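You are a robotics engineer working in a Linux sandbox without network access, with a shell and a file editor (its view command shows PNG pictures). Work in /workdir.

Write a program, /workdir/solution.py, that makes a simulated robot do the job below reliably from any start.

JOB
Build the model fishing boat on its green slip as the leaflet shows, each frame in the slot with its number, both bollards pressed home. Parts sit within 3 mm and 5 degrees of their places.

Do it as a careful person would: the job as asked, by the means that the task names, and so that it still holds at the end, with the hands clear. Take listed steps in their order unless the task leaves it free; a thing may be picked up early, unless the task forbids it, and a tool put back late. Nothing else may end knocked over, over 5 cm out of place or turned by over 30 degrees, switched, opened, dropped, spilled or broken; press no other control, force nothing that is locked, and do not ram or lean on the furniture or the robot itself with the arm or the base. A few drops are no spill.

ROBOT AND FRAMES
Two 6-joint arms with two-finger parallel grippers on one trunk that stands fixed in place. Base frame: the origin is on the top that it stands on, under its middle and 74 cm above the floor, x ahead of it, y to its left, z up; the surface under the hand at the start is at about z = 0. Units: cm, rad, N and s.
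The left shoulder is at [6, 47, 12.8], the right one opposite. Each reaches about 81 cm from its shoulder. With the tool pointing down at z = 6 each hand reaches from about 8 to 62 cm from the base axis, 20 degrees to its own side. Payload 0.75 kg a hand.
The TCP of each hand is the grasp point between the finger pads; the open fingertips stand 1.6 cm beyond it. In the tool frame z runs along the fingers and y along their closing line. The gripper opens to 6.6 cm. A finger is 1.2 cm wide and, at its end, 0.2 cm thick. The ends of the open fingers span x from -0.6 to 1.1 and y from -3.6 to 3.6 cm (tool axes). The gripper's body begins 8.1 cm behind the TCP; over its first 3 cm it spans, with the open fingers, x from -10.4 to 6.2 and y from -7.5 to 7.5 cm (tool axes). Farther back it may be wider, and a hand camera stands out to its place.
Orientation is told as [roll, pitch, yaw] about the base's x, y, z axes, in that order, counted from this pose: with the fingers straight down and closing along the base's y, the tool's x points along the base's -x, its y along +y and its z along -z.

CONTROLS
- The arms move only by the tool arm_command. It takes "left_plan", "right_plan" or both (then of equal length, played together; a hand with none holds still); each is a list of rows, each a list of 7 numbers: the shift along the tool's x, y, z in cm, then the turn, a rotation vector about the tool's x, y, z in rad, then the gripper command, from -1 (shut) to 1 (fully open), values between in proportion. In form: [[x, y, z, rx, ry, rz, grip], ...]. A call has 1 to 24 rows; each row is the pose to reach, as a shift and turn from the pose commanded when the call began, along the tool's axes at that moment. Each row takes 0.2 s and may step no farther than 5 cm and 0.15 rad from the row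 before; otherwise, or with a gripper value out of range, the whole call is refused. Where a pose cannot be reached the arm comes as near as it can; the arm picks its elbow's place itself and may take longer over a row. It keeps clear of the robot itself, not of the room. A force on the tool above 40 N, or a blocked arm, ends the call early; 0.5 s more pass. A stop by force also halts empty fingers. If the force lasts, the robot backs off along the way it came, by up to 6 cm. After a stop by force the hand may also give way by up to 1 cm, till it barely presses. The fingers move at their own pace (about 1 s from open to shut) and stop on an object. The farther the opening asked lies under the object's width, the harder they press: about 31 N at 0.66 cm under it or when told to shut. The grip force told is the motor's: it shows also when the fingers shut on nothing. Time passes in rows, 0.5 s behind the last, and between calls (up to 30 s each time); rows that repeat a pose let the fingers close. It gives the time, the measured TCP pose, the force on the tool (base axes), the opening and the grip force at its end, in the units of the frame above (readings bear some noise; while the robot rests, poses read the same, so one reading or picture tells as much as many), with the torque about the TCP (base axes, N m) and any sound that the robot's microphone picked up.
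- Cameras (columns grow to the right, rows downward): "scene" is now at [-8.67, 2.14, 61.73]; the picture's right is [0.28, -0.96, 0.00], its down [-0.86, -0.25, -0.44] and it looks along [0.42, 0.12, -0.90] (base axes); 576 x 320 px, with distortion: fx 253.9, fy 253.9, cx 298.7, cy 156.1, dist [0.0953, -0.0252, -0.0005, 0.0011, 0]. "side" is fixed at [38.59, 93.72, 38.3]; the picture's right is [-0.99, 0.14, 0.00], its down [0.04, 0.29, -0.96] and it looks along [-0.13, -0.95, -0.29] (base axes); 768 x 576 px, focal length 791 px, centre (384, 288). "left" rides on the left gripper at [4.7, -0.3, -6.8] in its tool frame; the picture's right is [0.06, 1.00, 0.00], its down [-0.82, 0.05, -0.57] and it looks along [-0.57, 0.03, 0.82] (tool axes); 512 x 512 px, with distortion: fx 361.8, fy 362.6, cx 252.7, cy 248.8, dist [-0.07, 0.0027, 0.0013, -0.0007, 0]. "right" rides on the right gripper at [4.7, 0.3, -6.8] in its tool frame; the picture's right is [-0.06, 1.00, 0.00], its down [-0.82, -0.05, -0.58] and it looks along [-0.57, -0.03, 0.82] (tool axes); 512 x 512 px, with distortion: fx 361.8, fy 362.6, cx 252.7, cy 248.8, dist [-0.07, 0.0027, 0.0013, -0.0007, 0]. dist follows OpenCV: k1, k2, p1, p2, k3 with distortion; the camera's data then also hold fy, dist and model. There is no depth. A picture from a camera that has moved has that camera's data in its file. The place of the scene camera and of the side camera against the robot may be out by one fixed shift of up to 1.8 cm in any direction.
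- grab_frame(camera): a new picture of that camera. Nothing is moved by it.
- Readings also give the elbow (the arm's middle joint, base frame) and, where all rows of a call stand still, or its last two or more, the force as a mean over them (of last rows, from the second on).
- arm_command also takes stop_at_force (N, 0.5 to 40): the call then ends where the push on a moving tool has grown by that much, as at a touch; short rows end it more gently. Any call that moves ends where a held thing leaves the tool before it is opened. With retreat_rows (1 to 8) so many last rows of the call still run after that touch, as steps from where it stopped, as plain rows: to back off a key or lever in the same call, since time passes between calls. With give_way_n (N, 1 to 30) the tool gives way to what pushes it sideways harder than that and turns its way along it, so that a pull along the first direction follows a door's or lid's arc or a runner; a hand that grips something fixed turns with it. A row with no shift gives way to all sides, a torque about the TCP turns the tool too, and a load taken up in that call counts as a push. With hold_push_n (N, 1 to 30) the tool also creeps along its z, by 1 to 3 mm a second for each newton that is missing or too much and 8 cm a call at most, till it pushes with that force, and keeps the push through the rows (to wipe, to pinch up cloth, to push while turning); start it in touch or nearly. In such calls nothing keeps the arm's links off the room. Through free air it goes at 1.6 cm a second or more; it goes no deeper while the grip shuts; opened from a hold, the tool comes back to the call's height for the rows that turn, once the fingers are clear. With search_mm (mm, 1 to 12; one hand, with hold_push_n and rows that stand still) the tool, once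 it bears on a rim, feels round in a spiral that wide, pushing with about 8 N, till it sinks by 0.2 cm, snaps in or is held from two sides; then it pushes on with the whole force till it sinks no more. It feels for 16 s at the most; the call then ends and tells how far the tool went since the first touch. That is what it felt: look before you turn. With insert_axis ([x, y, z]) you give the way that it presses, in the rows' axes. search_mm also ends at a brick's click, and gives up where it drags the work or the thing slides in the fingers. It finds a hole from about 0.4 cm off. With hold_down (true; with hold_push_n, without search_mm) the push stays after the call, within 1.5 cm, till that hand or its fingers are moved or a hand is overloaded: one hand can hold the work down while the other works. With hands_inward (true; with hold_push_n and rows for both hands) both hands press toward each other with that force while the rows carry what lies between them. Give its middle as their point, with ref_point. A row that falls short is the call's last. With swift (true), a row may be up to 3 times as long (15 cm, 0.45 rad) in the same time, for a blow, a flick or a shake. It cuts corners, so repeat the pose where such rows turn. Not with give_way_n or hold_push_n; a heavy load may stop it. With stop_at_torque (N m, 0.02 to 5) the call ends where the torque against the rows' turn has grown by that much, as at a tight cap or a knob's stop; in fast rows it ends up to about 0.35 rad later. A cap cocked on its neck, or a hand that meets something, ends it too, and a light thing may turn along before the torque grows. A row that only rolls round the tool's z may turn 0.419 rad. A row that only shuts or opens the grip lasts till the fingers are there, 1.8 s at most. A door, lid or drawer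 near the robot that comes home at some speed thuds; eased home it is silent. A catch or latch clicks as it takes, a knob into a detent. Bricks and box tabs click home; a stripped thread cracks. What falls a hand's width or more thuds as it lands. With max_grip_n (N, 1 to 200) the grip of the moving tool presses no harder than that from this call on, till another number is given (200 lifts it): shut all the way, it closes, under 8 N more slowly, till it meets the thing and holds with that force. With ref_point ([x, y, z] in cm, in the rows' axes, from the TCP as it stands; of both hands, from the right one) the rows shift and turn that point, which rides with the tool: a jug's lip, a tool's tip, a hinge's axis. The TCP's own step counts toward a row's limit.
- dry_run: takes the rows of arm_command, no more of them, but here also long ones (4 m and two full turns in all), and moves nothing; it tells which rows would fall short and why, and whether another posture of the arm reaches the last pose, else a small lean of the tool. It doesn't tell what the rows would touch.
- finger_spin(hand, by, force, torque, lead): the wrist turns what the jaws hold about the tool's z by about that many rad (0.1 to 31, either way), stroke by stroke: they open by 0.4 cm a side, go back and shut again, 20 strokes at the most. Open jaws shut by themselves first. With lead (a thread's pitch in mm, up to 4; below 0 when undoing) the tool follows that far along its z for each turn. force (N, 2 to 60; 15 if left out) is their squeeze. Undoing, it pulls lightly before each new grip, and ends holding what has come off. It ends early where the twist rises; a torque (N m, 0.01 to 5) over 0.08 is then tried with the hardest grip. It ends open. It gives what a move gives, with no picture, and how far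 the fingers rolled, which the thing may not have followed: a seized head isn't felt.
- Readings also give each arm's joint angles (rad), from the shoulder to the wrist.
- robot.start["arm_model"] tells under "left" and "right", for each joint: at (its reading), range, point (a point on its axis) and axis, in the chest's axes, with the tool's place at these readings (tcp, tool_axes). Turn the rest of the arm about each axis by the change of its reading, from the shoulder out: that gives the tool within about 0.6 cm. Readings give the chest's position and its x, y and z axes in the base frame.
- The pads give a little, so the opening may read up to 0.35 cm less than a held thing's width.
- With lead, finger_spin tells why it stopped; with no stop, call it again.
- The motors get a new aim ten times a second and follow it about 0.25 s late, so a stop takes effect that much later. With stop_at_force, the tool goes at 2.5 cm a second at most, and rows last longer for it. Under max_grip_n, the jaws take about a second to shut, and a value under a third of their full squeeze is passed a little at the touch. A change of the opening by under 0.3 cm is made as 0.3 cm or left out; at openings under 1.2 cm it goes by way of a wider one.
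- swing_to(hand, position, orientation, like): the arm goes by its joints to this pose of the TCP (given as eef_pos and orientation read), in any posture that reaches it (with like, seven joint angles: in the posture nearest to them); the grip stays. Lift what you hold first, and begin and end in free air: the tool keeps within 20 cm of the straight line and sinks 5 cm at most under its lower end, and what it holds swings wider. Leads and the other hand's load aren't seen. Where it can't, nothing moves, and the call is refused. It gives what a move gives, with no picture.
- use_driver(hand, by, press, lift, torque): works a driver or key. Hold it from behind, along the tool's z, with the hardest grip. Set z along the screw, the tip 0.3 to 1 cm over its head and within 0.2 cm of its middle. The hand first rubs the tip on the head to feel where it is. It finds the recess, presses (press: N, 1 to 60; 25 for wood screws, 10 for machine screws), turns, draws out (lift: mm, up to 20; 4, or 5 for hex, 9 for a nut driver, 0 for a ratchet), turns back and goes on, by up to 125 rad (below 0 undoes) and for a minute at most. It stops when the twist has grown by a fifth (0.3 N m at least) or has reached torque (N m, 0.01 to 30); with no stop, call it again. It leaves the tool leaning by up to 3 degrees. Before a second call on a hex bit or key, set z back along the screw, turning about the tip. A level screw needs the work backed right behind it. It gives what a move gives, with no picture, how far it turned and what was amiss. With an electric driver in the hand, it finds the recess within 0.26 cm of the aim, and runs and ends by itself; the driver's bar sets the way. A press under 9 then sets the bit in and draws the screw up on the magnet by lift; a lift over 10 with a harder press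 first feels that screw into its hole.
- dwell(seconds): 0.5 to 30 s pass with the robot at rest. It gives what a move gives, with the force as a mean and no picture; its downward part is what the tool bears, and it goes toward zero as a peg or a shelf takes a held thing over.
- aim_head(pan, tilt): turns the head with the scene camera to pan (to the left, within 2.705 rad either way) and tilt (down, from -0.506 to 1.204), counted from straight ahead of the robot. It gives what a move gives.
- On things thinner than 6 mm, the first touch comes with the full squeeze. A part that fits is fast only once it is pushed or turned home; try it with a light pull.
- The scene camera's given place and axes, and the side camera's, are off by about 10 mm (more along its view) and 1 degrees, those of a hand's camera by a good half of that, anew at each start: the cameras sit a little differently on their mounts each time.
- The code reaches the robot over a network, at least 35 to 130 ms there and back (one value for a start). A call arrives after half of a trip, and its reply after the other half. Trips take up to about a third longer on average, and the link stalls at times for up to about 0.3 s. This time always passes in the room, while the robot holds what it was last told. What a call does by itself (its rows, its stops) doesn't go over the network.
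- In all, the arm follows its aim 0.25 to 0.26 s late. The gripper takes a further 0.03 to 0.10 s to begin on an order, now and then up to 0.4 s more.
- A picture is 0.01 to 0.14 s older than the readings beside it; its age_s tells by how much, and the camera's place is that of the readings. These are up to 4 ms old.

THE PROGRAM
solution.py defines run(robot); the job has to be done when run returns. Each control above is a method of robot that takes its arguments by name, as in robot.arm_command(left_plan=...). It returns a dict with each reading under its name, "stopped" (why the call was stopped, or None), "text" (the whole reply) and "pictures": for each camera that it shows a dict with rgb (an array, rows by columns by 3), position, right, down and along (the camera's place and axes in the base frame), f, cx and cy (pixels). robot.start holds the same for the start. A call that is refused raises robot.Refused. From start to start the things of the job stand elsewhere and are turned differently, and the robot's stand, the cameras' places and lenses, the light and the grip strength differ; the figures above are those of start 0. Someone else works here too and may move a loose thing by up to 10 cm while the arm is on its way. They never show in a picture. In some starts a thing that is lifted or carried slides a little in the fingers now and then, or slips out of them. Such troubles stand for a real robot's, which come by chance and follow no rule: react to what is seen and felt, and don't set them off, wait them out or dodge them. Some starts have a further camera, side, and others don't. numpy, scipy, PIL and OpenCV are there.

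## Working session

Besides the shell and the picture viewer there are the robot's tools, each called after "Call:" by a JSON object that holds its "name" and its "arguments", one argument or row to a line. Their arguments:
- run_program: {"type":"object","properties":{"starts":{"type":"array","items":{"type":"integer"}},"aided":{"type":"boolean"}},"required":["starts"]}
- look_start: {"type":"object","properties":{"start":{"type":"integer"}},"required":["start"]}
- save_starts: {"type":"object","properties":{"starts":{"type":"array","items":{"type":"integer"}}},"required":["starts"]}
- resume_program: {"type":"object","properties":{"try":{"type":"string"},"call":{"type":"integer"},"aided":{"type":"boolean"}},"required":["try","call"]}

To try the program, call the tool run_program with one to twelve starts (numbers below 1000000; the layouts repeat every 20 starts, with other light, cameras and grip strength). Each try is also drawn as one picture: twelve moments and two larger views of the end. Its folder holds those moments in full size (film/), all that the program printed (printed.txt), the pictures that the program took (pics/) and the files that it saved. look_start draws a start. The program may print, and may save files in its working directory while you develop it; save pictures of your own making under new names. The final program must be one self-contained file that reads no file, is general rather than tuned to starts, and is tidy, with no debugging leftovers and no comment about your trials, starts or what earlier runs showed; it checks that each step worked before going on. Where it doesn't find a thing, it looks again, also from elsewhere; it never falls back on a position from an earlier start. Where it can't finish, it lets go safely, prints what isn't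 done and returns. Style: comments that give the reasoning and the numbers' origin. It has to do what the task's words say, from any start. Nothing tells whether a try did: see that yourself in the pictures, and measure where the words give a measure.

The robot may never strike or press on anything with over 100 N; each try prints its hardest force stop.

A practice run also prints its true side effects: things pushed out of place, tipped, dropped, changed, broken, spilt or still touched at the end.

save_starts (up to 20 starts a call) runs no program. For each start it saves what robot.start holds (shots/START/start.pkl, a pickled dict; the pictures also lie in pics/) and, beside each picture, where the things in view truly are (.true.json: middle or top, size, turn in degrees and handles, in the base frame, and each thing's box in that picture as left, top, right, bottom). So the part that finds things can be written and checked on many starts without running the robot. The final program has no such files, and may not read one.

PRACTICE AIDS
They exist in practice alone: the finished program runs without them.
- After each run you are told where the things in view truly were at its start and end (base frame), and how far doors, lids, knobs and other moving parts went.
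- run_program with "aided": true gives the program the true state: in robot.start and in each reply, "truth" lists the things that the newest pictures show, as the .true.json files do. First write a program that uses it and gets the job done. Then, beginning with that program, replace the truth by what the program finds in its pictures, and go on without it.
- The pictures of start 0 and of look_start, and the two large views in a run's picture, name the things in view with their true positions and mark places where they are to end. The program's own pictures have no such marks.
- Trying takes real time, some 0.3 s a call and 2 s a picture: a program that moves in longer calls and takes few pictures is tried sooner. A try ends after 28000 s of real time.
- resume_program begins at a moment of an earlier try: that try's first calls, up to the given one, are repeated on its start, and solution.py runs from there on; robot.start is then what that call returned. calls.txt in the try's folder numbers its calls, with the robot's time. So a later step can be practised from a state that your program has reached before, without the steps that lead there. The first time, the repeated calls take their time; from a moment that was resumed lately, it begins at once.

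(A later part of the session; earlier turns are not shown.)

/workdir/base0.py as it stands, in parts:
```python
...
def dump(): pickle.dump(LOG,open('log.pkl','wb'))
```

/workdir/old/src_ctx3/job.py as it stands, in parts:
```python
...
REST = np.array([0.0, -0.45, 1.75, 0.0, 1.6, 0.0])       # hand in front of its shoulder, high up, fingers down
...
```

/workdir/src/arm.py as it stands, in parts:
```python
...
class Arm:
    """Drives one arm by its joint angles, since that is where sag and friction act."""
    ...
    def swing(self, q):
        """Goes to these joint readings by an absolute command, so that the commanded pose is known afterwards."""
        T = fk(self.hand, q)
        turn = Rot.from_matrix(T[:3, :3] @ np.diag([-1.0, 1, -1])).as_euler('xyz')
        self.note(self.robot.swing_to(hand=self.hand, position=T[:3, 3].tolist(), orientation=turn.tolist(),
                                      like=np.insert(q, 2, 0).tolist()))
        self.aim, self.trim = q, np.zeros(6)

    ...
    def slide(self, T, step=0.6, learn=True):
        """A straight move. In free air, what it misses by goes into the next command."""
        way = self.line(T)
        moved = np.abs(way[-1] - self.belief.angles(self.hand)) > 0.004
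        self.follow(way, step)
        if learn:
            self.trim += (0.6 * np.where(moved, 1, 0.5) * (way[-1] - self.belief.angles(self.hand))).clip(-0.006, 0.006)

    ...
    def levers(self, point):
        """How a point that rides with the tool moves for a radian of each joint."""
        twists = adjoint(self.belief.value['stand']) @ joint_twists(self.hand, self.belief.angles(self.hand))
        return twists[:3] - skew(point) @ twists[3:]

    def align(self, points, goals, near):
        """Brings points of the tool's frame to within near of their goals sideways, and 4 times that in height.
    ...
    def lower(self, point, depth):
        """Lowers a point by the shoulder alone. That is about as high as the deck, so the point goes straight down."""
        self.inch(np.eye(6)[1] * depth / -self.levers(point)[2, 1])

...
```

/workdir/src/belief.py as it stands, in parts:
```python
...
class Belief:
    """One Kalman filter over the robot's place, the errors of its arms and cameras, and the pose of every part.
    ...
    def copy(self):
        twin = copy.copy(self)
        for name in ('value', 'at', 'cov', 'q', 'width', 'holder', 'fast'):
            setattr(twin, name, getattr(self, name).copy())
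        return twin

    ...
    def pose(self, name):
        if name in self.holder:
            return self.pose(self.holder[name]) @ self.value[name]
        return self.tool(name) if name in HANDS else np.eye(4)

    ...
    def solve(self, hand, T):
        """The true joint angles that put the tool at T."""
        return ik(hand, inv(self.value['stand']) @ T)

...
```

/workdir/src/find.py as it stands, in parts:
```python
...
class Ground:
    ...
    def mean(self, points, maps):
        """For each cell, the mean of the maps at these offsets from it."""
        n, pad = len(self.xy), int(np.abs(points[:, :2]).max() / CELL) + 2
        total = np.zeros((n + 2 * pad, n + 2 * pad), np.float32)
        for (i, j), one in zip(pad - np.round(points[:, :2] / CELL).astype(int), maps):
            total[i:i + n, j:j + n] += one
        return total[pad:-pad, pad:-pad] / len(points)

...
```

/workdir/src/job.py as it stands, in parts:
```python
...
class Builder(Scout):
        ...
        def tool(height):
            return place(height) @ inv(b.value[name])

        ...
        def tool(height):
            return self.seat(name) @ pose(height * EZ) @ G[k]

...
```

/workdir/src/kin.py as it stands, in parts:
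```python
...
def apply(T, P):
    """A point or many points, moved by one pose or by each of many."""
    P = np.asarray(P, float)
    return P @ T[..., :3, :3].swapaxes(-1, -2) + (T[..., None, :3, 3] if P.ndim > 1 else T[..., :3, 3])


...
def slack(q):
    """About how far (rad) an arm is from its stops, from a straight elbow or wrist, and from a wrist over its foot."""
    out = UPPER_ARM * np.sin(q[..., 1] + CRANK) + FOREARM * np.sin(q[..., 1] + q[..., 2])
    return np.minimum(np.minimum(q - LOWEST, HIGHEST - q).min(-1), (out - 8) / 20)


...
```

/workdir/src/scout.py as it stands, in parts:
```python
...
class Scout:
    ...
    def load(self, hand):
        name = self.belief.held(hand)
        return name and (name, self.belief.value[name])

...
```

View /workdir/v/a.png

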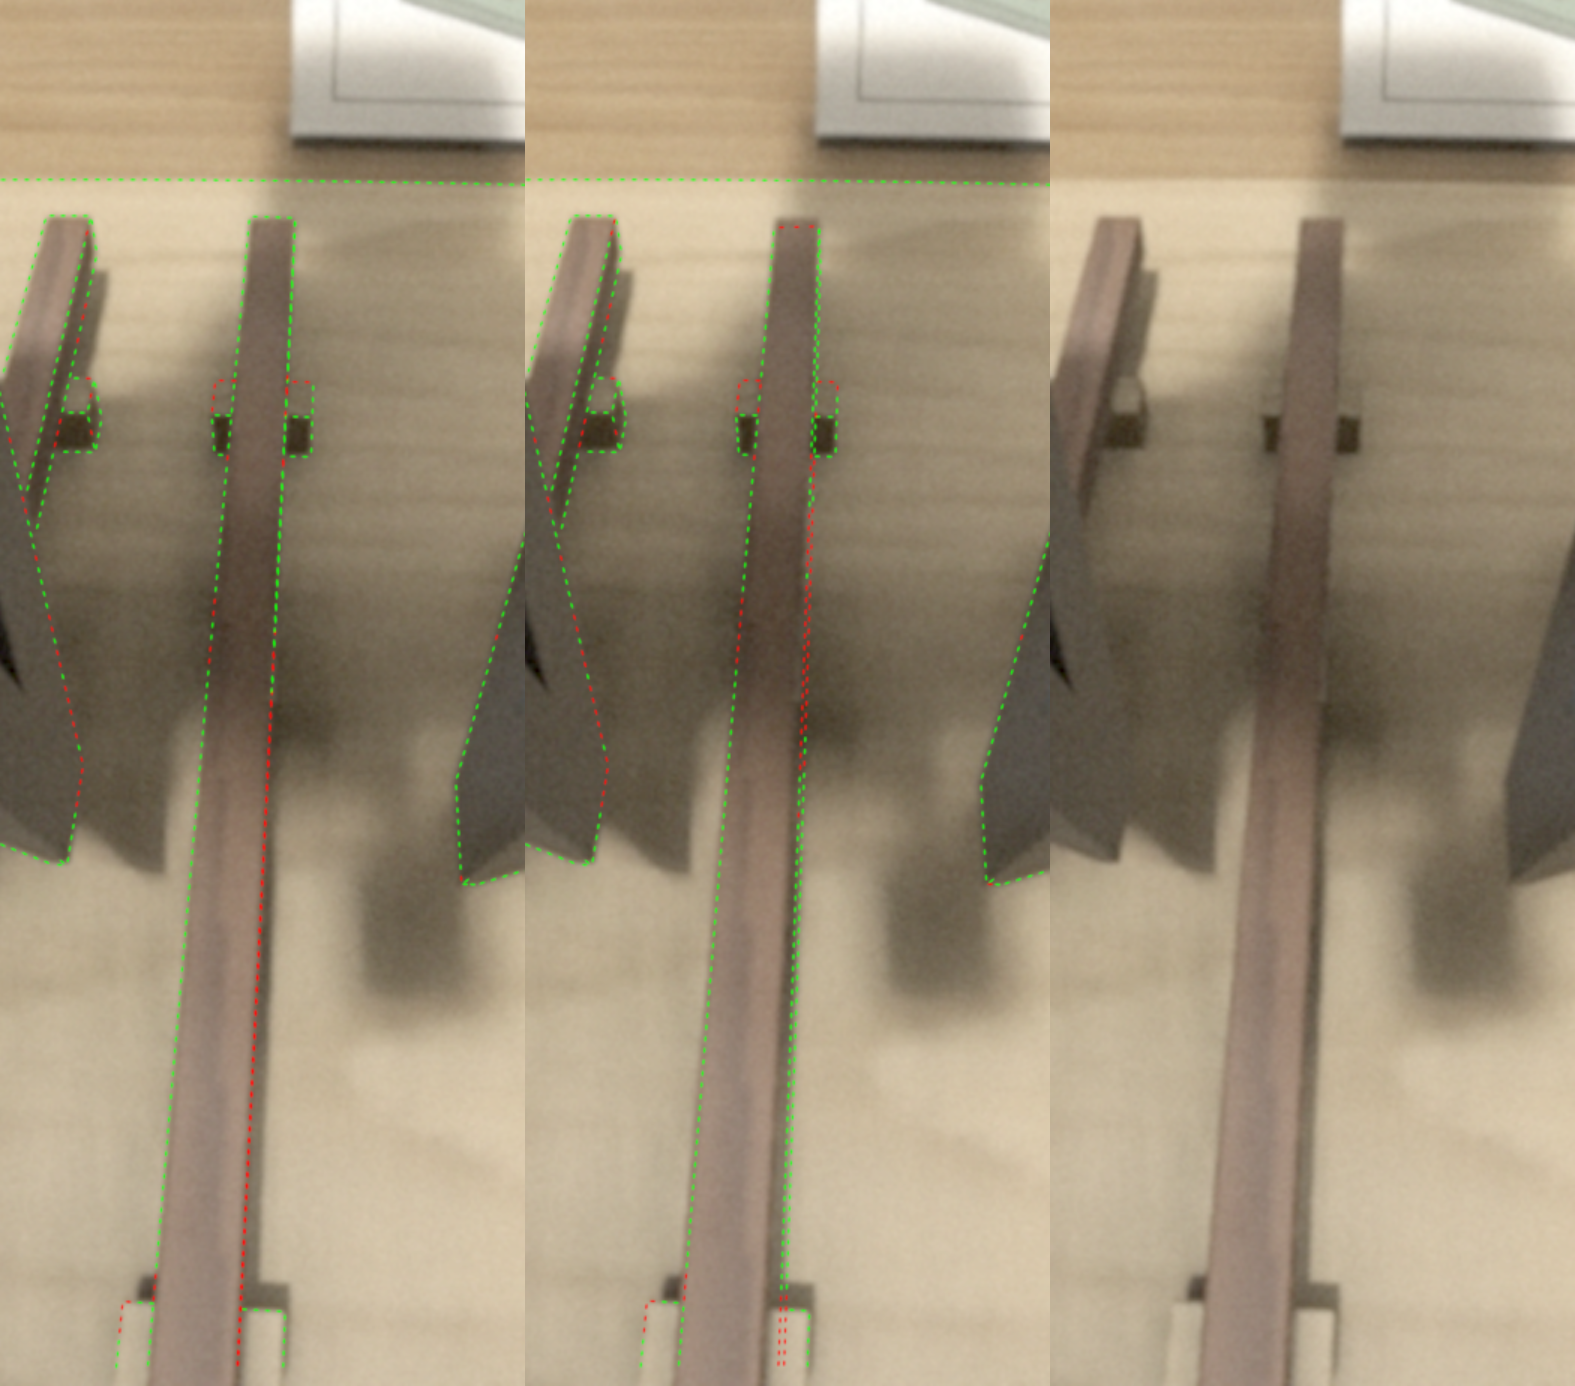

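```bash
cd /workdir; grep -A6 "^STOP" runs/033_*/printed.txt | grep -vE "left_|right_" | cut -c1-420; grep -h -B1 "pitch" runs/033_*/printed.txt | grep -v "^--" | paste - - | sed 's/  */ /g' | cut -c1-170; grep -h pressed runs/033_*/printed.txt
```

```text
runs/033_start105/printed.txt:STOP [ 0.83 -0.21  2.05  0.05  1.57  0.92] [ 0.79 -0.09  2.02  0.16  1.58  0.7 ] t: 152.1
--
runs/033_start106/printed.txt:STOP [ 0.52 -0.33  2.8   1.26  0.33  1.53] [ 0.52 -0.41  2.73  1.    0.45  1.76] t: 2052.2
--
runs/033_start106/printed.txt:STOP [-0.01 -0.45  1.76  0.04  1.59  0.  ] [ 0.11 -0.41  1.68  0.04  1.59 -0.09] t: 2102.1
 press [2.7, 3.6, 26.0] tip [ 0.5 -1.2 -0.7]	 pitch [-0. 0.2 2.6] mm [ 1.8 1. -0.2] deg [ 0.67 1272. ] 955
 press [-2.2, 3.3, 20.1] tip [-0.2 2.1 -1.9]	 pitch [0.1 0.5 5.2] mm [-2.9 -0.6 0. ] deg [ 0.64 1279. ] 1056
 press [1.5, 1.6, 26.4] tip [-0.7 3.1 -2.4]	 pitch [0.4 0.4 5.7] mm [-3.2 -0.7 0.1] deg [ 0.64 1266. ] 1058
 press [0.0, 0.2, 23.1] tip [ 1.9 -2.4 0.7]	 pitch [0.5 0. 1.9] mm [ 1.3 1. -0.1] deg [ 0.74 1169. ] 985
 press [0.3, -1.1, 27.4] tip [ 2.2 -3.1 0.4]	 pitch [ 0.6 -0.1 3.5] mm [ 2.3 1.5 -0.2] deg [ 0.74 1149. ] 987
 press [-1.2, 3.8, 22.6] tip [-1.8 3.2 -3.2]	 pitch [-0.2 0.5 4.6] mm [-2.7 -0.9 -0.1] deg [ 0.72 1028. ] 1070
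 press [-1.9, 3.5, 28.8] tip [-1.4 3.2 -3.4]	 pitch [-0. 0.5 5.4] mm [-3.1 -0.3 -0.2] deg [ 0.75 1012. ] 1072
 press [-1.8, -2.5, 22.7] tip [-0.3 -2. -1.8]	 pitch [ 0.2 -0.6 4. ] mm [ 2.6 0.5 -0.1] deg [ 0.67 394. ] 1164
 press [0.6, -2.2, 25.9] tip [ 1.2 -3.8 -2.5]	 pitch [ 0.3 -0.7 5.7] mm [ 3.6 0.7 -0.1] deg [ 0.67 404. ] 1167
 press [-1.0, 4.2, 22.5] tip [-1.1 2.2 -2.7]	 pitch [-0.6 0.6 5.7] mm [-3.3 -0.4 -0.1] deg [ 0.6 967. ] 1266
 press [-1.1, 3.7, 26.5] tip [-0.7 2.2 -3. ]	 pitch [-0.6 0.5 6.7] mm [-3.7 -0.4 -0.1] deg [ 0.6 970. ] 1268
 press [-1.2, -3.8, 21.7] tip [ 0.6 -3.6 -2.3]	 pitch [0. 0.2 4.9] mm [ 2.8 0.8 -0. ] deg [ 0.76 396. ] 920
 press [0.3, -2.8, 26.8] tip [ 0.8 -4.1 -3. ]	 pitch [ 0.4 -0.3 6.5] mm [ 4. 1.1 -0.1] deg [ 0.73 426. ] 922
 press [-0.2, 3.2, 20.5] tip [ 1.2 3. -2.8]	 pitch [-0.1 0.4 6. ] mm [-3.3 1.9 -0. ] deg [ 0.74 1005. ] 1001
 press [3.4, -2.9, 28.3] tip [ 1.6 3.7 -3. ]	 pitch [0. 0.4 7. ] mm [-3.8 1.8 -0. ] deg [ 0.74 1002. ] 1003
 press [-2.2, 6.3, 26.4] tip [ 1.8 4.4 -3.3]	 pitch [-0.2 0.5 8.2] mm [-4.5 1.9 -0. ] deg [ 0.75 1007. ] 1005
 press [-2.3, 7.0, 28.9] tip [ 1.8 5.3 -3.8]	 pitch [-0.2 0.6 9. ] mm [-4.9 2.1 -0. ] deg [ 0.75 1006. ] 1007
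 press [1.1, 0.6, 21.1] tip [-0.1 0. -1.5]	 pitch [-0.3 -0.7 2.9] mm [ 1.8 -0.5 0.2] deg [ 0.76 448. ] 859
 press [4.0, 5.2, 28.1] tip [-0.3 -0.8 -1.9]	 pitch [-0.2 -0.6 4.1] mm [ 2.5 -0.1 0.2] deg [ 0.73 440. ] 861
 press [-1.0, -4.0, 26.5] tip [ 0.3 -1.6 -2.1]	 pitch [-0.1 -0.5 4.9] mm [2.9 0.3 0.1] deg [ 0.7 408. ] 863
 press [0.8, 1.3, 24.9] tip [ 0.7 4.2 -2.9]	 pitch [0.2 0.5 6.1] mm [-3.4 1.6 0. ] deg [ 0.77 881. ] 949
 press [-0.9, 0.8, 21.7] tip [0.2 2.5 0.6]	 pitch [ 0.5 -0.5 4.6] mm [-2.6 0.5 0. ] deg [ 0.82 717. ] 986
 press [1.2, -0.1, 28.3] tip [0.6 3.1 0.1]	 pitch [ 0.7 -0.8 5.8] mm [-3.2 0.7 0.1] deg [ 0.84 705. ] 988
 press [-0.2, 1.1, 28.2] tip [ 0.9 3.8 -0.3]	 pitch [ 0.7 -0.8 6.9] mm [-3.7 0.8 0. ] deg [ 0.89 683. ] 990
 press [-0.9, -2.6, 23.3] tip [ 0.2 -1.8 -2.7]	 pitch [-0.5 -0.4 5.6] mm [ 3.3 0.6 -0.1] deg [ 0.74 448. ] 985
 press [1.1, -1.8, 28.0] tip [ 0.6 -2.1 -2.8]	 pitch [-0.4 -0.4 6.7] mm [ 4. 1.2 -0.1] deg [ 0.74 472. ] 987
 press [0.8, 2.4, 22.6] tip [ 0.3 3.9 -1.9]	 pitch [-0.2 -0.6 1.7] mm [-1.3 0.9 -0.2] deg [ 0.21 502. ] 1088
 press [1.5, 1.5, 27.4] tip [ 1.2 4.3 -2.3]	 pitch [ 0. -0.1 -0. ] mm [ 0. 0. -0.] deg [ 0.11 496. ] 1090
 press [-1.1, -1.2, 21.8] tip [ 0.8 -1.3 -1.5]	 pitch [ 0.5 -0.3 4. ] mm [2.6 0.9 0. ] deg [ 0.85 372. ] 772
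 press [-1.2, -2.5, 28.2] tip [ 0.9 -2.2 -2. ]	 pitch [ 0.5 -0.2 4.5] mm [2.9 1.1 0. ] deg [ 0.83 378. ] 774
 press [2.2, -0.4, 25.2] tip [ 1.6 3.8 -2.9]	 pitch [-0.3 -0.4 7.3] mm [-4.1 1.5 -0.1] deg [ 0.74 1056. ] 863
 press [0.5, 1.9, 28.3] tip [ 1.7 4.5 -3.5]	 pitch [-0.2 -0.4 8.5] mm [-4.7 1.9 -0. ] deg [ 0.75 1059. ] 865
      pressed [ 0.1 -0.4  0.6] mm [   0.7   -1.3 -166.8] deg
      pressed [0.6 0.2 0.3] mm [   2.     0.8 -178.8] deg
      pressed [ 0.  -0.4 -0.1] mm [   0.8   -1.9 -164.1] deg
      pressed [-0.2  0.1  0.3] mm [ -0.3   0.3 -76.5] deg
      pressed [ 0.  -0.2  0.6] mm [   0.2   -1.5 -179.4] deg
      pressed [-0.  -0.3  0.5] mm [  -1.6   -3.  -159.3] deg
      pressed [ 0.3 -0.5  0.5] mm [   1.    -1.7 -179.2] deg
      pressed [0.4 0.1 0. ] mm [   1.4   -1.5 -163.5] deg
      pressed [0.2 0.1 0.1] mm [   0.4    1.7 -167.7] deg
      pressed [ 0.3 -0.6  1. ] mm [-1.   1.1 60.6] deg
      pressed [ 0.3  0.1 -0.3] mm [ 0.1 -0.5 62.5] deg
      pressed [0.7 0.  0.5] mm [ -2.9  -0.7 176.5] deg
      pressed [ 0.9  0.2 -0.9] mm [ -1.5   0.2 178.9] deg
      pressed [ 0.2 -0.1 -0.2] mm [  -0.2    0.6 -179.9] deg
      pressed [0.3 0.3 0. ] mm [   1.6    1.7 -166.5] deg
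```

```bash
cd /workdir; cat src/kin.py src/room.py
```

```text
import numpy as np
from scipy.spatial.transform import Rotation as Rot

debug = print

# ---- Geometry ----

EX, EY, EZ = np.eye(3)


def unit(v):
    v = np.asarray(v, float)
    return v / np.linalg.norm(v)


def skew(v):
    return np.array([[0, -v[2], v[1]], [v[2], 0, -v[0]], [-v[1], v[0], 0]])


def rot(w):
    angle = np.linalg.norm(w)
    if angle < 1e-12:
        return np.eye(3)
    K = skew(w) / angle
    return np.eye(3) + np.sin(angle) * K + (1 - np.cos(angle)) * K @ K


def rotvec(T):
    return Rot.from_matrix(T[..., :3, :3]).as_rotvec()


def pose(p=(0, 0, 0), R=None):
    T = np.eye(4)
    T[:3, 3] = p
    if R is not None:
        T[:3, :3] = R
    return T


def inv(T):
    return np.linalg.inv(T)


def apply(T, P):
    """A point or many points, moved by one pose or by each of many."""
    P = np.asarray(P, float)
    return P @ T[..., :3, :3].swapaxes(-1, -2) + (T[..., None, :3, 3] if P.ndim > 1 else T[..., :3, 3])


def axes(z, y):
    """The rotation with this z axis whose y axis is nearest to y."""
    z = unit(z)
    y = unit(np.asarray(y, float) - z * np.dot(y, z))
    return np.column_stack([np.cross(y, z), y, z])


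def nudge(step):
    return pose(step[:3], rot(step[3:]))


def difference(A, B):
    """The shift and turn, in A's axes, that lead from pose A to pose B."""
    D = inv(A) @ B
    return np.r_[D[:3, 3], rotvec(D)]


def adjoint(T):
    """Maps a small shift and turn in T's axes to the same motion about the origin."""
    A = np.zeros((6, 6))
    A[:3, :3] = A[3:, 3:] = T[:3, :3]
    A[:3, 3:] = skew(T[:3, 3]) @ T[:3, :3]
    return A


# ---- The arms' kinematics ----
# Lengths and joint ranges are those of robot.start["arm_model"]. The upper arm is cranked by CRANK rad.

UPPER_ARM, CRANK, FOREARM, HAND = 30.585, 0.1963, 30.0, 19.98
HANDS = ('left', 'right')
SHOULDER = {'left': np.array([6, 47, 12.82]), 'right': np.array([6, -47, 12.82])}
SENSE = {'left': -1.0, 'right': 1.0}
LOWEST = np.array([-3.05, -1.81, CRANK + 0.15, -3.05, 0.2, -3.05])
HIGHEST = np.array([3.05, 1.22, 3.0, 3.05, 2.15, 3.05])
TIP = np.array([0.29, 0, 1.6])                       # the middle of the fingertips' ends, in the tool's frame
WIDEST = 6.6


def other(hand):
    return HANDS[hand == 'left']


def links(hand, q):
    """The frame of each of the six joints and of the tool, for one or many rows of joint angles."""
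    q = np.asarray(q, float)
    s = SENSE[hand]
    angles = q * (s, 1, 1, s, 1, s) + (0, CRANK, -CRANK, 0, 0, 0)
    T = pose(SHOULDER[hand])
    frames = []
    for k, length in enumerate((0, 0, UPPER_ARM, FOREARM, 0, 0)):
        i, j = (0, 1) if k in (0, 3, 5) else (2, 0)
        step = np.broadcast_to(pose((0, 0, length)), q.shape[:-1] + (4, 4)).copy()
        step[..., i, i] = step[..., j, j] = np.cos(angles[..., k])
        step[..., j, i] = np.sin(angles[..., k])
        step[..., i, j] = -step[..., j, i]
        T = T @ step
        frames.append(T)
    return frames + [T @ pose((0, 0, HAND))]


def fk(hand, q):
    return links(hand, q)[-1]


def joint_twists(hand, q):
    """The tool's motion about the base's origin for a radian of each joint, as columns."""
    frames = np.array(links(hand, q)[:6])
    about = np.array([T[:3, 2] * SENSE[hand] if k in (0, 3, 5) else T[:3, 1] for k, T in enumerate(frames)])
    return np.vstack([np.cross(frames[:, :3, 3], about).T, about.T])


def ik(hand, T):
    """Joint angles (elbow up, wrist bent forward) for one or many tool poses, or as near as the arm stretches."""
    s = SENSE[hand]
    x, y, z = np.moveaxis(T[..., :3, 3] - T[..., :3, 2] * HAND - SHOULDER[hand], -1, 0)
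    d = np.sqrt(x * x + y * y + z * z).clip(1, UPPER_ARM + FOREARM - 1e-6)
    bearing, lean = np.arctan2(y, x), np.arctan2(np.hypot(x, y), z)
    a = np.arccos((UPPER_ARM ** 2 + d * d - FOREARM ** 2) / (2 * UPPER_ARM * d))
    b = np.arccos((FOREARM ** 2 + d * d - UPPER_ARM ** 2) / (2 * FOREARM * d))
    forearm = Rot.from_euler('ZY', np.stack([bearing, lean + b], -1).reshape(-1, 2)).as_matrix()
    M = forearm.reshape(d.shape + (3, 3)).swapaxes(-1, -2) @ T[..., :3, :3]
    return np.stack([s * bearing, lean - a - CRANK, a + b + CRANK, s * np.arctan2(M[..., 1, 2], M[..., 0, 2]),
                     np.arccos(M[..., 2, 2].clip(-1, 1)), s * np.arctan2(M[..., 2, 1], -M[..., 2, 0])], -1)


def slack(q):
    """About how far (rad) an arm is from its stops, from a straight elbow or wrist, and from a wrist over its foot."""
    out = UPPER_ARM * np.sin(q[..., 1] + CRANK) + FOREARM * np.sin(q[..., 1] + q[..., 2])
    return np.minimum(np.minimum(q - LOWEST, HIGHEST - q).min(-1), (out - 8) / 20)


def joints(reply, hand):
    """The six joint angles; the third of the seven that are told is always zero.

    They are told in steps of 1.5 mrad, but the tool's place to 0.1 mm, so that is used to refine them."""
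    q = np.delete(np.array(reply[hand + '_joint angles'], float), 2)
    J, place = joint_twists(hand, q), fk(hand, q)[:3, 3]
    J = J[:3] - skew(place) @ J[3:]
    return q + J.T @ np.linalg.solve(J @ J.T + (0.01 / 0.0005) ** 2 * np.eye(3), reply[hand + '_eef_pos'] - place)
from scipy.spatial import cKDTree
from find import *

# ---- Keeping clear ----
# The things in the room are clouds of points, the moving arm and its load are balls.

FINE, COARSE = 0.25, 0.9
LEVER = np.array([45, 45, 35, 15, 20, 10])           # about how far (cm) a radian of each joint moves the hand

# The arms stay within these bounds in x and y: 3 cm short of the two walls that the table stands against, short of
# the things on the next bench, and not far behind the robot.
NEAREST, FARTHEST = np.array([-48, -66]), np.array([48, 74])
LEAFLET = Mesh().prism([(27.3, 0), (43, 29), (50, 0)], 1, -24, 24, 'unknown').done()       # at its nearest


def finger_balls():
    """Balls (x, y, z, radius) that fill the finger on the tool's +y side, with the gripper shut."""
    corners = MESHES['finger +'].V[:-8].reshape(-1, 4, 3)[::-1]
    balls, z = [], 1.5
    while z > -7:
        back, front, inner, outer = (np.interp(z, corners[:, 0, 2], corners[:, k, axis])
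                                     for k, axis in ((0, 0), (1, 0), (0, 1), (2, 1)))
        r = max((outer - inner) / 2, 0.1)
        balls += [(x, (inner + outer) / 2, z, 1.1 * r) for x in np.linspace(back + 0.8 * r, front - 0.8 * r, 4)]
        z -= max(1.4 * r, 0.3)
    return np.array(balls)


def arm_balls():
    """For each link, balls that fill its boxes, with 0.5 cm to spare because those are known only roughly."""
    balls = {}
    for link, middle, size, pitch in ARM_BOXES[:-1]:
        count = np.round(np.array(size) / min(size)).astype(int)
        cells = (np.indices(count).reshape(3, -1).T + 0.5) / count - 0.5
        centres = apply(pose(middle, rot(EY * pitch)), cells * size)
        balls.setdefault(link, []).append(np.insert(centres, 3, 0.43 * np.linalg.norm(size / count) + 0.5, axis=1))
    return {link: np.concatenate(rows) for link, rows in balls.items()}


FINGER_BALLS, ARM_BALLS = finger_balls(), arm_balls()


def jaw_balls(opening):
    one = FINGER_BALLS + (0, opening / 2, 0, 0)
    return np.vstack([one, one * (1, -1, 1, 1)])


def gap(tree, centres, radii, cap):
    """The least gap, up to cap, between each of many sets of balls and a cloud, the table or the room's bounds."""
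    d = tree.query(centres, eps=0.05, distance_upper_bound=cap + radii.max())[0]
    inside = np.minimum(centres[..., :2] - NEAREST, FARTHEST - centres[..., :2]).min(-1)
    return (np.minimum(np.minimum(d, inside), centres[..., 2]) - radii).min(-1).clip(max=cap)


def between(a, b, step=1.0):
    """Joint angles from a to b, so close that the hand moves about one step (cm) from each to the next."""
    return np.linspace(a, b, int(np.linalg.norm((b - a) * LEVER) / step) + 2)


class Room:
    """What one arm has to keep clear of: the board, the given parts, the robot's stand and perhaps the other arm."""

    def __init__(self, belief, hand, parts, partner=()):
        """parts are pairs of a name and a pose, partner pairs of the other arm's joint angles and its opening."""
        self.hand, self.stand, self.rng = hand, belief.value['stand'], belief.rng
        small = [(MESHES['board'], np.eye(4))] + [(MESHES[name], T) for name, T in parts]
        large = [(LEAFLET, np.eye(4))] + [(MESHES[name], self.stand @ T) for name, T in STAND]
        for q, opening in partner:
            frames = self.stand @ np.array(links(other(hand), q))
            small += [(MESHES['finger ' + side], frames[6] @ pose((0, y * opening, 0))) for side, y in zip('+-', (0.5, -0.5))]
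            large += [(mesh, frames[link] @ T) for link, mesh, T in ARM_MESHES]
        self.fine, self.coarse = (
            cKDTree(np.concatenate([apply(T, cloud(mesh, spacing)) for mesh, T in small]
                                   + [apply(T, cloud(mesh, COARSE)) for mesh, T in large]), 32, False, False, False)
            for spacing in (FINE, COARSE))

    def clearance(self, q, opening, load=None, cap=0.8):
        """How far (cm, up to cap) the arm is from everything at each row of joint angles.

        load is a held part's name and its pose in the tool's frame."""
        frames = [self.stand @ T for T in links(self.hand, q)]
        centres = [apply(frames[link], balls[:, :3]) for link, balls in ARM_BALLS.items()]
        radii = [balls[:, 3] for balls in ARM_BALLS.values()]
        least = gap(self.coarse, np.concatenate(centres, -2), np.concatenate(radii), cap)
        # A wrist that is bent far brings the hand's body against the forearm, which is 3.5 cm in radius.
        outer = ARM_BALLS[6][np.hypot(*ARM_BALLS[6].T[:2]) > 5]
        body = apply(inv(frames[3]) @ frames[6], outer[:, :3])
        body[..., 2] = body[..., 2].clip(0)
        least = np.minimum(least, 3 * (np.linalg.norm(body, axis=-1) - outer[:, 3] - 3.5).min(-1))
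        balls = jaw_balls(opening)
        if load:
            balls = np.vstack([balls, np.insert(apply(load[1], cloud(MESHES[load[0]], COARSE)), 3, 0.2, axis=1)])
        todo = least > 0
        tree = self.fine if cap < 1 else self.coarse
        least[todo] = np.minimum(least[todo], gap(tree, apply(frames[6][todo], balls[:, :3]), balls[:, 3], cap))
        return least

    def route(self, a, b, opening, load=None, margin=2.0):
        """Corners of a way from a to b in joint space, or None. Two trees grow from the ends till they meet.

        The moving arm trails and sags by about 1 cm, hence the margin; near a tight end it may be less."""
        ends = np.array([a, b])
        tight, least_slack = self.clearance(ends, opening, load, margin) - 0.3, min(slack(ends).min(), 0.05) - 0.01

        def free(p, q):
            """The points of the straight way from p toward q, up to the first that is too close."""
            way = between(p, q)
            need = (tight + 0.1 * np.linalg.norm((way[:, None] - ends) * LEVER, axis=2)).min(1).clip(max=margin - 0.01)
            bad = np.flatnonzero((self.clearance(way, opening, load, margin) < need) | (slack(way) < least_slack))
            return (way[:max(bad[0] - 1, 1)], False) if len(bad) else (way, True)

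        if free(a, b)[1]:
            return [a, b]
        trees = [[[a]], [[b]]]
        for attempt in range(150):
            mine, theirs = trees[attempt % 2], trees[1 - attempt % 2]
            # Most obstacles are passed by going up and drawing the arm in, so the trees grow that way at first.
            T = fk(self.hand, ends[attempt % 2] + (ends[1 - attempt % 2] - ends[attempt % 2]) * self.rng.random() ** 4
                   * (attempt > 3))
            T[2, 3] += self.rng.uniform(4, 9 + attempt / 3)
            goal = ik(self.hand, T) + self.rng.standard_normal(6) * min(attempt / 100, 0.6)
            goal = goal.clip(LOWEST + 0.05, HIGHEST - 0.05)
            for tree in (mine, theirs):
                branch = min(tree, key=lambda way: np.linalg.norm((way[-1] - goal) * LEVER))
                way, through = free(branch[-1], goal)
                goal = way[-1]
                tree.append(branch + [goal])
            if through:
                corners = trees[0][-1] + trees[1][-1][-2::-1]
                for pull in (1, 0.5, 1, 0.5, 0.25):
                    for k in range(len(corners) - 2, 0, -1):
                        q = corners[k] + pull * ((corners[k - 1] + corners[k + 1]) / 2 - corners[k])
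                        if free(corners[k - 1], q)[1] and free(q, corners[k + 1])[1]:
                            corners[k:k + 1] = [q] * (pull < 1)
                return corners
        return None
```

```bash
cd /workdir; cat > solution.py <<'E'
import sys; sys.path.insert(0,'/workdir/src')
from dev import *
def run(robot):
  try:
    b=Belief(np.eye(4),robot.start); arms={h:Arm(robot,b,h) for h in HANDS}; rng=np.random.default_rng(1); log=[]
    for a in arms.values(): a.swing(REST)
    for h,arm in arms.items():
      for k in range(6):
        while True:
            T=pose((23,rng.uniform(-8,16),26),rot(EZ*rng.choice([0,1,2,3])*np.pi/2)@rot(EY*(np.pi+rng.choice([-.5,-.26,0,.26,.5]))))
            q=b.solve(h,T)
            if slack(q)>.3 and abs(q[5])<2: break
        T[2,3]=22; arm.swing(b.solve(h,T)); T[2,3]=17
        pts=np.array([[.5,0,4.],[-.5,0,4.]])
        for rep in range(4):
            arm.slide(pose((0,0,1.3))@T); goal=pose(rng.normal(0,.1,3))@T
            arm.slide(goal,0.3); arm.align(pts,apply(goal,pts),0.05); P=lambda: apply(b.tool(h),pts).mean(0)
            rec=[(b.q[h].copy(),P(),arm.pull.copy(),arm.aim.copy())]
            if rep%2:
                for j in range(5):
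                    arm.lower(P(),0.15); rec.append((b.q[h].copy(),P(),arm.pull.copy(),arm.aim.copy()))
                    if rec[0][1][2]-P()[2]>0.07: break
            arm.lower(P(),0.7); rec.append((b.q[h].copy(),P(),arm.pull.copy(),arm.aim.copy()))
            log.append((h,rep%2,rec,arm.levers(P())))
      arm.slide(pose((0,0,8))@T,2); arm.swing(REST)
    pickle.dump(log,open('log.pkl','wb'))
  except Exception:
    import traceback; traceback.print_exc(file=sys.stdout)
  finally: print(' '*3200)
E
```

```text
(no output)
```

Call:
{"name": "run_program", "arguments": {
  "starts": [102,109]
}}

```text
start 102: the program ran to its end; ended at 645 s after 420 calls; force stops 0; side effects: none; picture: runs/035_start102/film.png
truly, at the start (base frame, cm): boat keel middle [51.3, -5.1, 5.4], turned -90.0 degrees; red dot frame middle [30.7, 28.5, 3.5], turned 0.0 degrees; orange dot frame middle [46.3, 28.5, 3.5], turned 0.0 degrees; yellow dot frame middle [35.9, 28.5, 3.5], turned 0.0 degrees; green dot frame middle [51.5, 28.5, 3.5], turned 0.0 degrees; blue dot frame middle [41.1, 28.5, 3.5], turned 0.0 degrees; purple dot frame middle [25.5, 28.5, 3.5], turned 0.0 degrees; deck stringer middle [40.5, 15.8, 2.2], turned 0.0 degrees; deck stringer middle [40.5, 19.4, 2.2], turned 0.0 degrees; boat deck middle [41.7, -5.0, 2.7], turned -90.0 degrees; white wheelhouse middle [46.8, -27.2, 3.0], turned 0.0 degrees; wheelhouse roof middle [43.9, -48.4, 1.2], turned -11.0 degrees; hatch cover middle [34.7, -32.8, 1.5], turned 83.0 degrees; boat funnel middle [52.5, -40.7, 3.8], turned 44.0 degrees; tall mast middle [30.0, -27.5, 7.2], turned -90.0 degrees; short mast middle [30.0, -32.5, 5.4], turned -90.0 degrees
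truly, at the end (base frame, cm): boat keel middle [51.3, -5.1, 5.4], turned -90.0 degrees; red dot frame middle [30.7, 28.5, 3.5], turned 0.0 degrees; orange dot frame middle [46.3, 28.5, 3.5], turned 0.0 degrees; yellow dot frame middle [35.9, 28.5, 3.5], turned 0.0 degrees; green dot frame middle [51.5, 28.5, 3.5], turned 0.0 degrees; blue dot frame middle [41.1, 28.5, 3.5], turned 0.0 degrees; purple dot frame middle [25.5, 28.5, 3.5], turned 0.0 degrees; deck stringer middle [40.5, 15.8, 2.2], turned 0.0 degrees; deck stringer middle [40.5, 19.4, 2.2], turned 0.0 degrees; boat deck middle [41.7, -5.0, 2.7], turned -90.0 degrees; white wheelhouse middle [46.8, -27.2, 3.0], turned 0.0 degrees; wheelhouse roof middle [43.9, -48.4, 1.2], turned -11.0 degrees; hatch cover middle [34.7, -32.8, 1.5], turned 83.0 degrees; boat funnel middle [52.5, -40.7, 3.8], turned 44.0 degrees; tall mast middle [30.0, -27.5, 7.2], turned -90.0 degrees; short mast middle [30.0, -32.5, 5.4], turned -90.0 degrees

start 109: the program ran to its end; ended at 696 s after 471 calls; force stops 0; side effects: none; picture: runs/035_start109/film.png
truly, at the start (base frame, cm): boat keel middle [51.3, -5.1, 5.4], turned -90.0 degrees; red dot frame middle [30.7, 28.5, 3.5], turned 0.0 degrees; orange dot frame middle [46.3, 28.5, 3.5], turned 0.0 degrees; yellow dot frame middle [35.9, 28.5, 3.5], turned 0.0 degrees; green dot frame middle [51.5, 28.5, 3.5], turned 0.0 degrees; blue dot frame middle [41.1, 28.5, 3.5], turned 0.0 degrees; purple dot frame middle [25.5, 28.5, 3.5], turned 0.0 degrees; deck stringer middle [40.5, 15.8, 2.2], turned 0.0 degrees; deck stringer middle [40.5, 19.4, 2.2], turned 0.0 degrees; boat deck middle [41.7, -5.0, 2.7], turned -90.0 degrees; white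 wheelhouse middle [37.9, -43.1, 3.0], turned -6.0 degrees; wheelhouse roof middle [47.7, -45.7, 1.5], turned 76.0 degrees; hatch cover middle [49.1, -32.4, 1.5], turned 31.0 degrees; boat funnel middle [42.2, -37.7, 3.8], turned 74.0 degrees; tall mast middle [30.0, -27.5, 7.2], turned -90.0 degrees; short mast middle [30.0, -32.5, 5.4], turned -90.0 degrees
truly, at the end (base frame, cm): boat keel middle [51.3, -5.1, 5.4], turned -90.0 degrees; red dot frame middle [30.7, 28.5, 3.5], turned 0.0 degrees; orange dot frame middle [46.3, 28.5, 3.5], turned 0.0 degrees; yellow dot frame middle [35.9, 28.5, 3.5], turned 0.0 degrees; green dot frame middle [51.5, 28.5, 3.5], turned 0.0 degrees; blue dot frame middle [41.1, 28.5, 3.5], turned 0.0 degrees; purple dot frame middle [25.5, 28.5, 3.5], turned 0.0 degrees; deck stringer middle [40.5, 15.8, 2.2], turned 0.0 degrees; deck stringer middle [40.5, 19.4, 2.2], turned 0.0 degrees; boat deck middle [41.7, -5.0, 2.7], turned -90.0 degrees; white wheelhouse middle [37.9, -43.1, 3.0], turned -6.0 degrees; wheelhouse roof middle [47.7, -45.7, 1.5], turned 76.0 degrees; hatch cover middle [49.1, -32.4, 1.5], turned 31.0 degrees; boat funnel middle [42.2, -37.7, 3.8], turned 74.0 degrees; tall mast middle [30.0, -27.5, 7.2], turned -90.0 degrees; short mast middle [30.0, -32.5, 5.4], turned -90.0 degrees
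```

```bash
cd /workdir; cat > t4.py <<'E'
import pickle,sys,glob,numpy as np
np.set_printoptions(linewidth=200,suppress=True)
for r in sorted(glob.glob(f'runs/{int(sys.argv[1]):03d}_*')):
    log=pickle.load(open(r+'/log.pkl','rb')); print(r)
    for mode in sorted({l[1] for l in log}):
        D=[];E=[]
        for h,m,rec,J in log:
            if m!=mode: continue
            d=(rec[-1][1]-rec[0][1])*10; e=(rec[-1][1]-rec[-2][1])*10; D.append(d); E.append(e)
            if len(sys.argv)>2: print(h[0],m,len(rec),rec[0][2].astype(int),((rec[-1][0]-rec[0][0])*1000).round(1),d.round(1),e.round(1))
        D,E=np.array(D),np.array(E); print('mode',mode,'total lat rms',np.sqrt((D[:,:2]**2).mean(0)).round(2),'last lat',np.sqrt((E[:,:2]**2).mean(0)).round(2),'z',E[:,2].mean().round(1),E[:,2].std().round(1))
E
python t4.py 35 v | cut -c1-130 | head -70
```

```text
runs/035_start102
l 0 2 [ 0  0  0  1 -1  0] [ 0.1 14.7  0.1  4.1 -3.3  0. ] [-0.8 -0.9 -7. ] [-0.8 -0.9 -7. ]
l 0 2 [0 1 0 1 1 0] [-0.5 15.8  0.1 -2.2  0.2  0. ] [ 0.6  0.1 -6.8] [ 0.6  0.1 -6.8]
l 0 2 [ 0  1  1  0 -1 -1] [-0.  17.9  1.2 -2.1 -5.4  0. ] [ 0.9 -0.5 -6.9] [ 0.9 -0.5 -6.9]
l 0 2 [0 0 0 0 1 0] [-0.1 19.  -0.1 -2.  -2.   0. ] [ 0.7 -0.1 -6.8] [ 0.7 -0.1 -6.8]
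l 0 2 [ 0  0  0 -1  1  0] [ 0.5 16.3 -0.  -1.7  0.4  0. ] [ 0.1  0.2 -6.3] [ 0.1  0.2 -6.3]
l 0 2 [ 0  0  0 -1  0  0] [ 0.4 13.7 -0.4 -1.8  3.3  0. ] [-0.1  0.8 -5.1] [-0.1  0.8 -5.1]
l 0 2 [-1  1  1  1 -1 -1] [ 0.2 18.1  0.7  9.  -6.   0. ] [-0.2 -1.8 -6. ] [-0.2 -1.8 -6. ]
l 0 2 [ 0  0  0  0 -1  0] [-0.  18.6 -0.  -2.  -3.9  0. ] [ 1.  -0.4 -6.8] [ 1.  -0.4 -6.8]
l 0 2 [ 0  0  1  1 -1 -1] [-0.2 14.3  1.4  0.9 -7.5 -1. ] [ 0.6 -1.2 -6.4] [ 0.6 -1.2 -6.4]
l 0 2 [0 1 0 0 1 0] [-0.4 19.  -0.5  0.9  1.7  0. ] [-0.1  0.2 -8.3] [-0.1  0.2 -8.3]
l 0 2 [ 0  0  0  0 -1  0] [ 0.1 19.7 -1.3  3.2  0.1  0. ] [-0.6 -0.6 -7.4] [-0.6 -0.6 -7.4]
l 0 2 [ 0  0  0  0 -1  0] [-0.2 17.  -0.2  3.9 -5.1 -2. ] [-0.4 -1.4 -6.7] [-0.4 -1.4 -6.7]
r 0 2 [0 1 0 0 0 0] [ 0.6 11.4  2.6  0.3 -4.2  0. ] [-0.3  0.5 -6.4] [-0.3  0.5 -6.4]
r 0 2 [0 0 0 0 1 0] [ 0.4  6.9 -0.2  0.3 -3.1  0. ] [-0.1  0.9 -3.3] [-0.1  0.9 -3.3]
r 0 2 [ 0  0  0  0 -1  0] [ 0.4 12.   0.2  0.2 -1.8  0. ] [-0.2  0.5 -5.9] [-0.2  0.5 -5.9]
r 0 2 [0 1 0 0 1 0] [ 0.8 13.2  1.  -1.7  3.4  2. ] [-0.2 -1.  -6.7] [-0.2 -1.  -6.7]
r 0 2 [ 0 -1  0  0 -1  0] [-0.2  4.9  2.  -0.1 -9.7  0. ] [ 0.8  1.6 -2.7] [ 0.8  1.6 -2.7]
r 0 2 [0 0 0 0 1 0] [-0.5 14.6  0.2  0.8 -2.2  0. ] [ 0.2  0.4 -6.3] [ 0.2  0.4 -6.3]
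r 0 2 [0 0 0 1 0 0] [-0.4 13.6  0.5 -0.2  0.6  0. ] [ 0.1 -0.3 -6.4] [ 0.1 -0.3 -6.4]
r 0 2 [ 0  0  0  0 -1  0] [-0.5  8.2  1.7  3.8 -3.8  0. ] [-0.5  0.7 -4.3] [-0.5  0.7 -4.3]
r 0 2 [ 0  0  0 -1  0  0] [ 0.2  6.1 -0.2  0.1 -0.2  0. ] [-0.1  0.2 -3.4] [-0.1  0.2 -3.4]
r 0 2 [ 0  0  0  1 -1  0] [-0.1  7.7  0.2 -0.1 -7.1  0. ] [ 0.8  1.3 -3.8] [ 0.8  1.3 -3.8]
r 0 2 [ 0 -1  0  0  0  0] [-0.3  8.7  0.2 -0.1 -4.2  0. ] [ 0.2  0.9 -3.8] [ 0.2  0.9 -3.8]
r 0 2 [ 0  0  0  0  0 -1] [ 0.5 13.8 -0.3  0.1 -6.1  2. ] [-0.1  1.7 -6. ] [-0.1  1.7 -6. ]
mode 0 total lat rms [0.51 0.91] last lat [0.51 0.91] z -5.8 1.4
l 1 4 [ 0  0  0  0 -1  0] [-0.5 19.   0.  -2.2 -7.   0. ] [ 0.7 -1.6 -8.2] [-0.5 -0.4 -6.4]
l 1 4 [0 0 0 1 1 0] [ 0.1 22.9  2.9  0.3  3.2  0. ] [ -0.3   1.5 -11.1] [ 0.4  0.8 -8.2]
l 1 3 [0 1 0 0 1 0] [-0.3 21.2  0.8 -0.  -5.9  0. ] [ 0.7 -0.8 -7.9] [ 0.3 -0.1 -6.6]
l 1 3 [ 0 -1  0  0  1  0] [ 0.1 22.9  1.1 -0.1 -4.2  0. ] [ 0.4 -0.5 -8.6] [ 0.  -0.2 -7.6]
l 1 3 [ 0  0  0 -1  0  0] [ 0.4 20.   0.3 -1.8  1.7  0. ] [-0.   0.6 -7.8] [-0.1  0.1 -5.9]
l 1 3 [0 0 0 0 1 0] [-0.3 20.   1.4 -0.2 -0.4  0. ] [-0.   0.4 -8.1] [ 0.5  0.2 -7.2]
l 1 3 [ 0  0  0  0 -1  0] [ 1.1 21.6  0.2 -2.  -7.1  7. ] [ 1.2 -1.  -7.7] [ 0.4 -1.7 -5.9]
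l 1 3 [ 0 -1  0  1  0  0] [ 0.3 27.5 -0.8  0.9 -0.9 -6. ] [ 0.1 -0.5 -9.8] [ 0.5  0.2 -6.8]
l 1 4 [ 0  1  0 -1  1  0] [-0.2 21.9  1.8 -5.1 -0.1  2. ] [  0.8   1.  -10.4] [-0.1  0.3 -6.9]
l 1 4 [ 0  1  0 -1  1  0] [ 0.1 19.7  0.6 -0.  -3.9  0. ] [ 0.3 -0.6 -8.7] [ 0.8 -1.1 -5. ]
l 1 3 [0 0 0 0 1 0] [-0.1 17.6  1.1  2.8 -4.9  0. ] [-0.4 -1.  -7.3] [-0.1 -1.5 -4.6]
l 1 4 [ 0  0  0 -1  0  0] [-1.3 20.8  1.4 -0.1 -3.6  0. ] [ 0.6 -0.2 -8.5] [-0.6 -0.4 -7.2]
r 1 5 [ 0  0  1  0 -1  1] [ 0.3 13.8  4.6 -1.9 -7.2  2. ] [ 0.4  0.5 -8. ] [-0.7 -0.8 -6.7]
r 1 5 [ 0  0  0  0 -1  0] [ 0.6 12.8  0.9 -2.6 -8.6  0. ] [ 0.7  1.8 -6.3] [-0.1  0.2 -4.9]
r 1 3 [ 0  0  0  0 -1  0] [ 0.  13.9  1.   1.9 -9.8  0. ] [ 0.   2.2 -7.1] [-0.4  0.8 -5.4]
r 1 5 [ 0  0 -1  0  0  0] [-0.4 20.4  3.1 -0.2 -3.6  5. ] [  0.2  -0.1 -10.9] [ 0.2 -1.2 -9.5]
r 1 4 [0 1 0 1 1 0] [-0.4 18.6  2.   1.8 -4.8  0. ] [-0.   0.6 -8.6] [-0.1  0.3 -5.5]
r 1 4 [0 0 0 0 1 0] [ 0.1 20.9  4.   1.6  2.8  0. ] [ -1.1  -1.5 -10.2] [-0.9 -1.  -8.7]
r 1 4 [ 0 -1  0  0  1  0] [-0.2 13.5  3.9  1.9 -5.1  0. ] [-0.3  0.3 -7.4] [-0.8 -0.5 -6.4]
r 1 4 [ 0  0  0  0 -1  0] [ 0.6 15.8  5.8  0.3 -7.1  0. ] [-0.3  0.2 -9. ] [-0.  -0.7 -7.2]
r 1 5 [0 0 0 1 0 0] [ -0.2  21.2   1.3   0.  -10.6   0. ] [  1.    1.7 -11.7] [ 1.  -0.1 -7.3]
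r 1 4 [ 0  1  0 -1  1  0] [-0.2 16.7  2.2 -5.1 -1.3  0. ] [  1.   -0.7 -10.6] [-0.4 -0.6 -8.1]
r 1 5 [0 0 0 0 0 1] [-0.2 19.3  0.5 -1.5 -2.2  2. ] [ 0.4  0.4 -8.5] [ 0.3 -0.8 -7. ]
r 1 4 [-1  1  1  0 -1  1] [ 0.1 19.7  0.1 -4.  -6.8  0. ] [ 0.8  1.6 -8.2] [ 0.7  1.1 -6.9]
mode 1 total lat rms [0.61 1.06] last lat [0.5  0.77] z -6.7 1.2
runs/035_start109
l 0 2 [ 0  0  0 -1  0  0] [ 0.3 16.5  0.1 -0.9 -1.7  0. ] [ 0.1 -0.5 -7.3] [ 0.1 -0.5 -7.3]
l 0 2 [0 1 0 0 0 0] [ 0.2 13.9 -0.8  0.1 -2.9  2. ] [-0.  -1.  -5.9] [-0.  -1.  -5.9]
l 0 2 [ 0  1  1  0 -1 -1] [-0.3 21.8 -0.6 -0.1  4.1  0. ] [-0.4  0.7 -7.4] [-0.4  0.7 -7.4]
l 0 2 [ 0  0  0 -1  0  0] [-0.2 24.9 -0.3 -2.3  0.6  1. ] [ 0.5  0.4 -8.7] [ 0.5  0.4 -8.7]
l 0 2 [ 0  1  0 -1  0  0] [-0.7 17.4 -0.3 -0.4 -6.9  0. ] [ 1.1 -1.4 -6.7] [ 1.1 -1.4 -6.7]
l 0 2 [ 0 -1  0  0  0  0] [ 0.1 12.5  1.7  2.  -7.2  0. ] [ 0.1 -1.3 -5.3] [ 0.1 -1.3 -5.3]
l 0 2 [-1  1  1  1 -1 -1] [ 0.5 18.3  0.5  0.1 -2.2  3. ] [ 0.1 -0.3 -6.8] [ 0.1 -0.3 -6.8]
l 0 2 [ 0  0  0 -1  0  0] [-0.3 17.5 -0.2  4.9 -1.9 -2. ] [-0.1 -0.9 -6. ] [-0.1 -0.9 -6. ]
l 0 2 [0 0 0 1 0 0] [  1.1  15.3   1.    4.7 -12.9   0. ] [-0.  -3.  -6.3] [-0.  -3.  -6.3]
l 0 2 [-1  1  1  0 -1 -1] [ 0.3 17.5  0.2  1.1 -1.7  0. ] [-0.2 -0.4 -7.7] [-0.2 -0.4 -7.7]
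l 0 2 [ 0 -1  0  0 -1  0] [ 0.3 16.5 -0.5 -0.9 -5.6  0. ] [ 0.5 -1.5 -6.1] [ 0.5 -1.5 -6.1]
l 0 2 [ 0  0  0  0 -1  0] [ 0.1 15.4  0.   2.  -6.7  0. ] [-0.1 -1.7 -6. ] [-0.1 -1.7 -6. ]
r 0 2 [ 0  0 -1  0  0  0] [ 0.4  9.1 -1.5  2.2  0.9  0. ] [-0.6  0.4 -4.2] [-0.6  0.4 -4.2]
r 0 2 [ 0  0  0  0 -1  0] [ 0.6 12.3  0.3 -0.5 -3.9  0. ] [ 0.   0.9 -6.1] [ 0.   0.9 -6.1]
r 0 2 [ 0  0  0  0 -1  0] [-0.1  8.9  1.  -0.   2.1  0. ] [-0.1 -0.7 -4.7] [-0.1 -0.7 -4.7]
r 0 2 [ 0  0  0 -1  0  0] [ -0.1   5.8   6.9  -2.1 -18.    0. ] [ 1.   2.4 -4.6] [ 1.   2.4 -4.6]
r 0 2 [ 0  0  0  1 -1  0] [ 0.7 16.3 -0.9 -3.7 -3.3  0. ] [ 1.   0.7 -6.8] [ 1.   0.7 -6.8]
r 0 2 [ 0  0  0  1 -1  0] [ 0.5 18.2 -0.  -1.8 -4.6  0. ] [ 0.6  0.9 -7.9] [ 0.6  0.9 -7.9]
```

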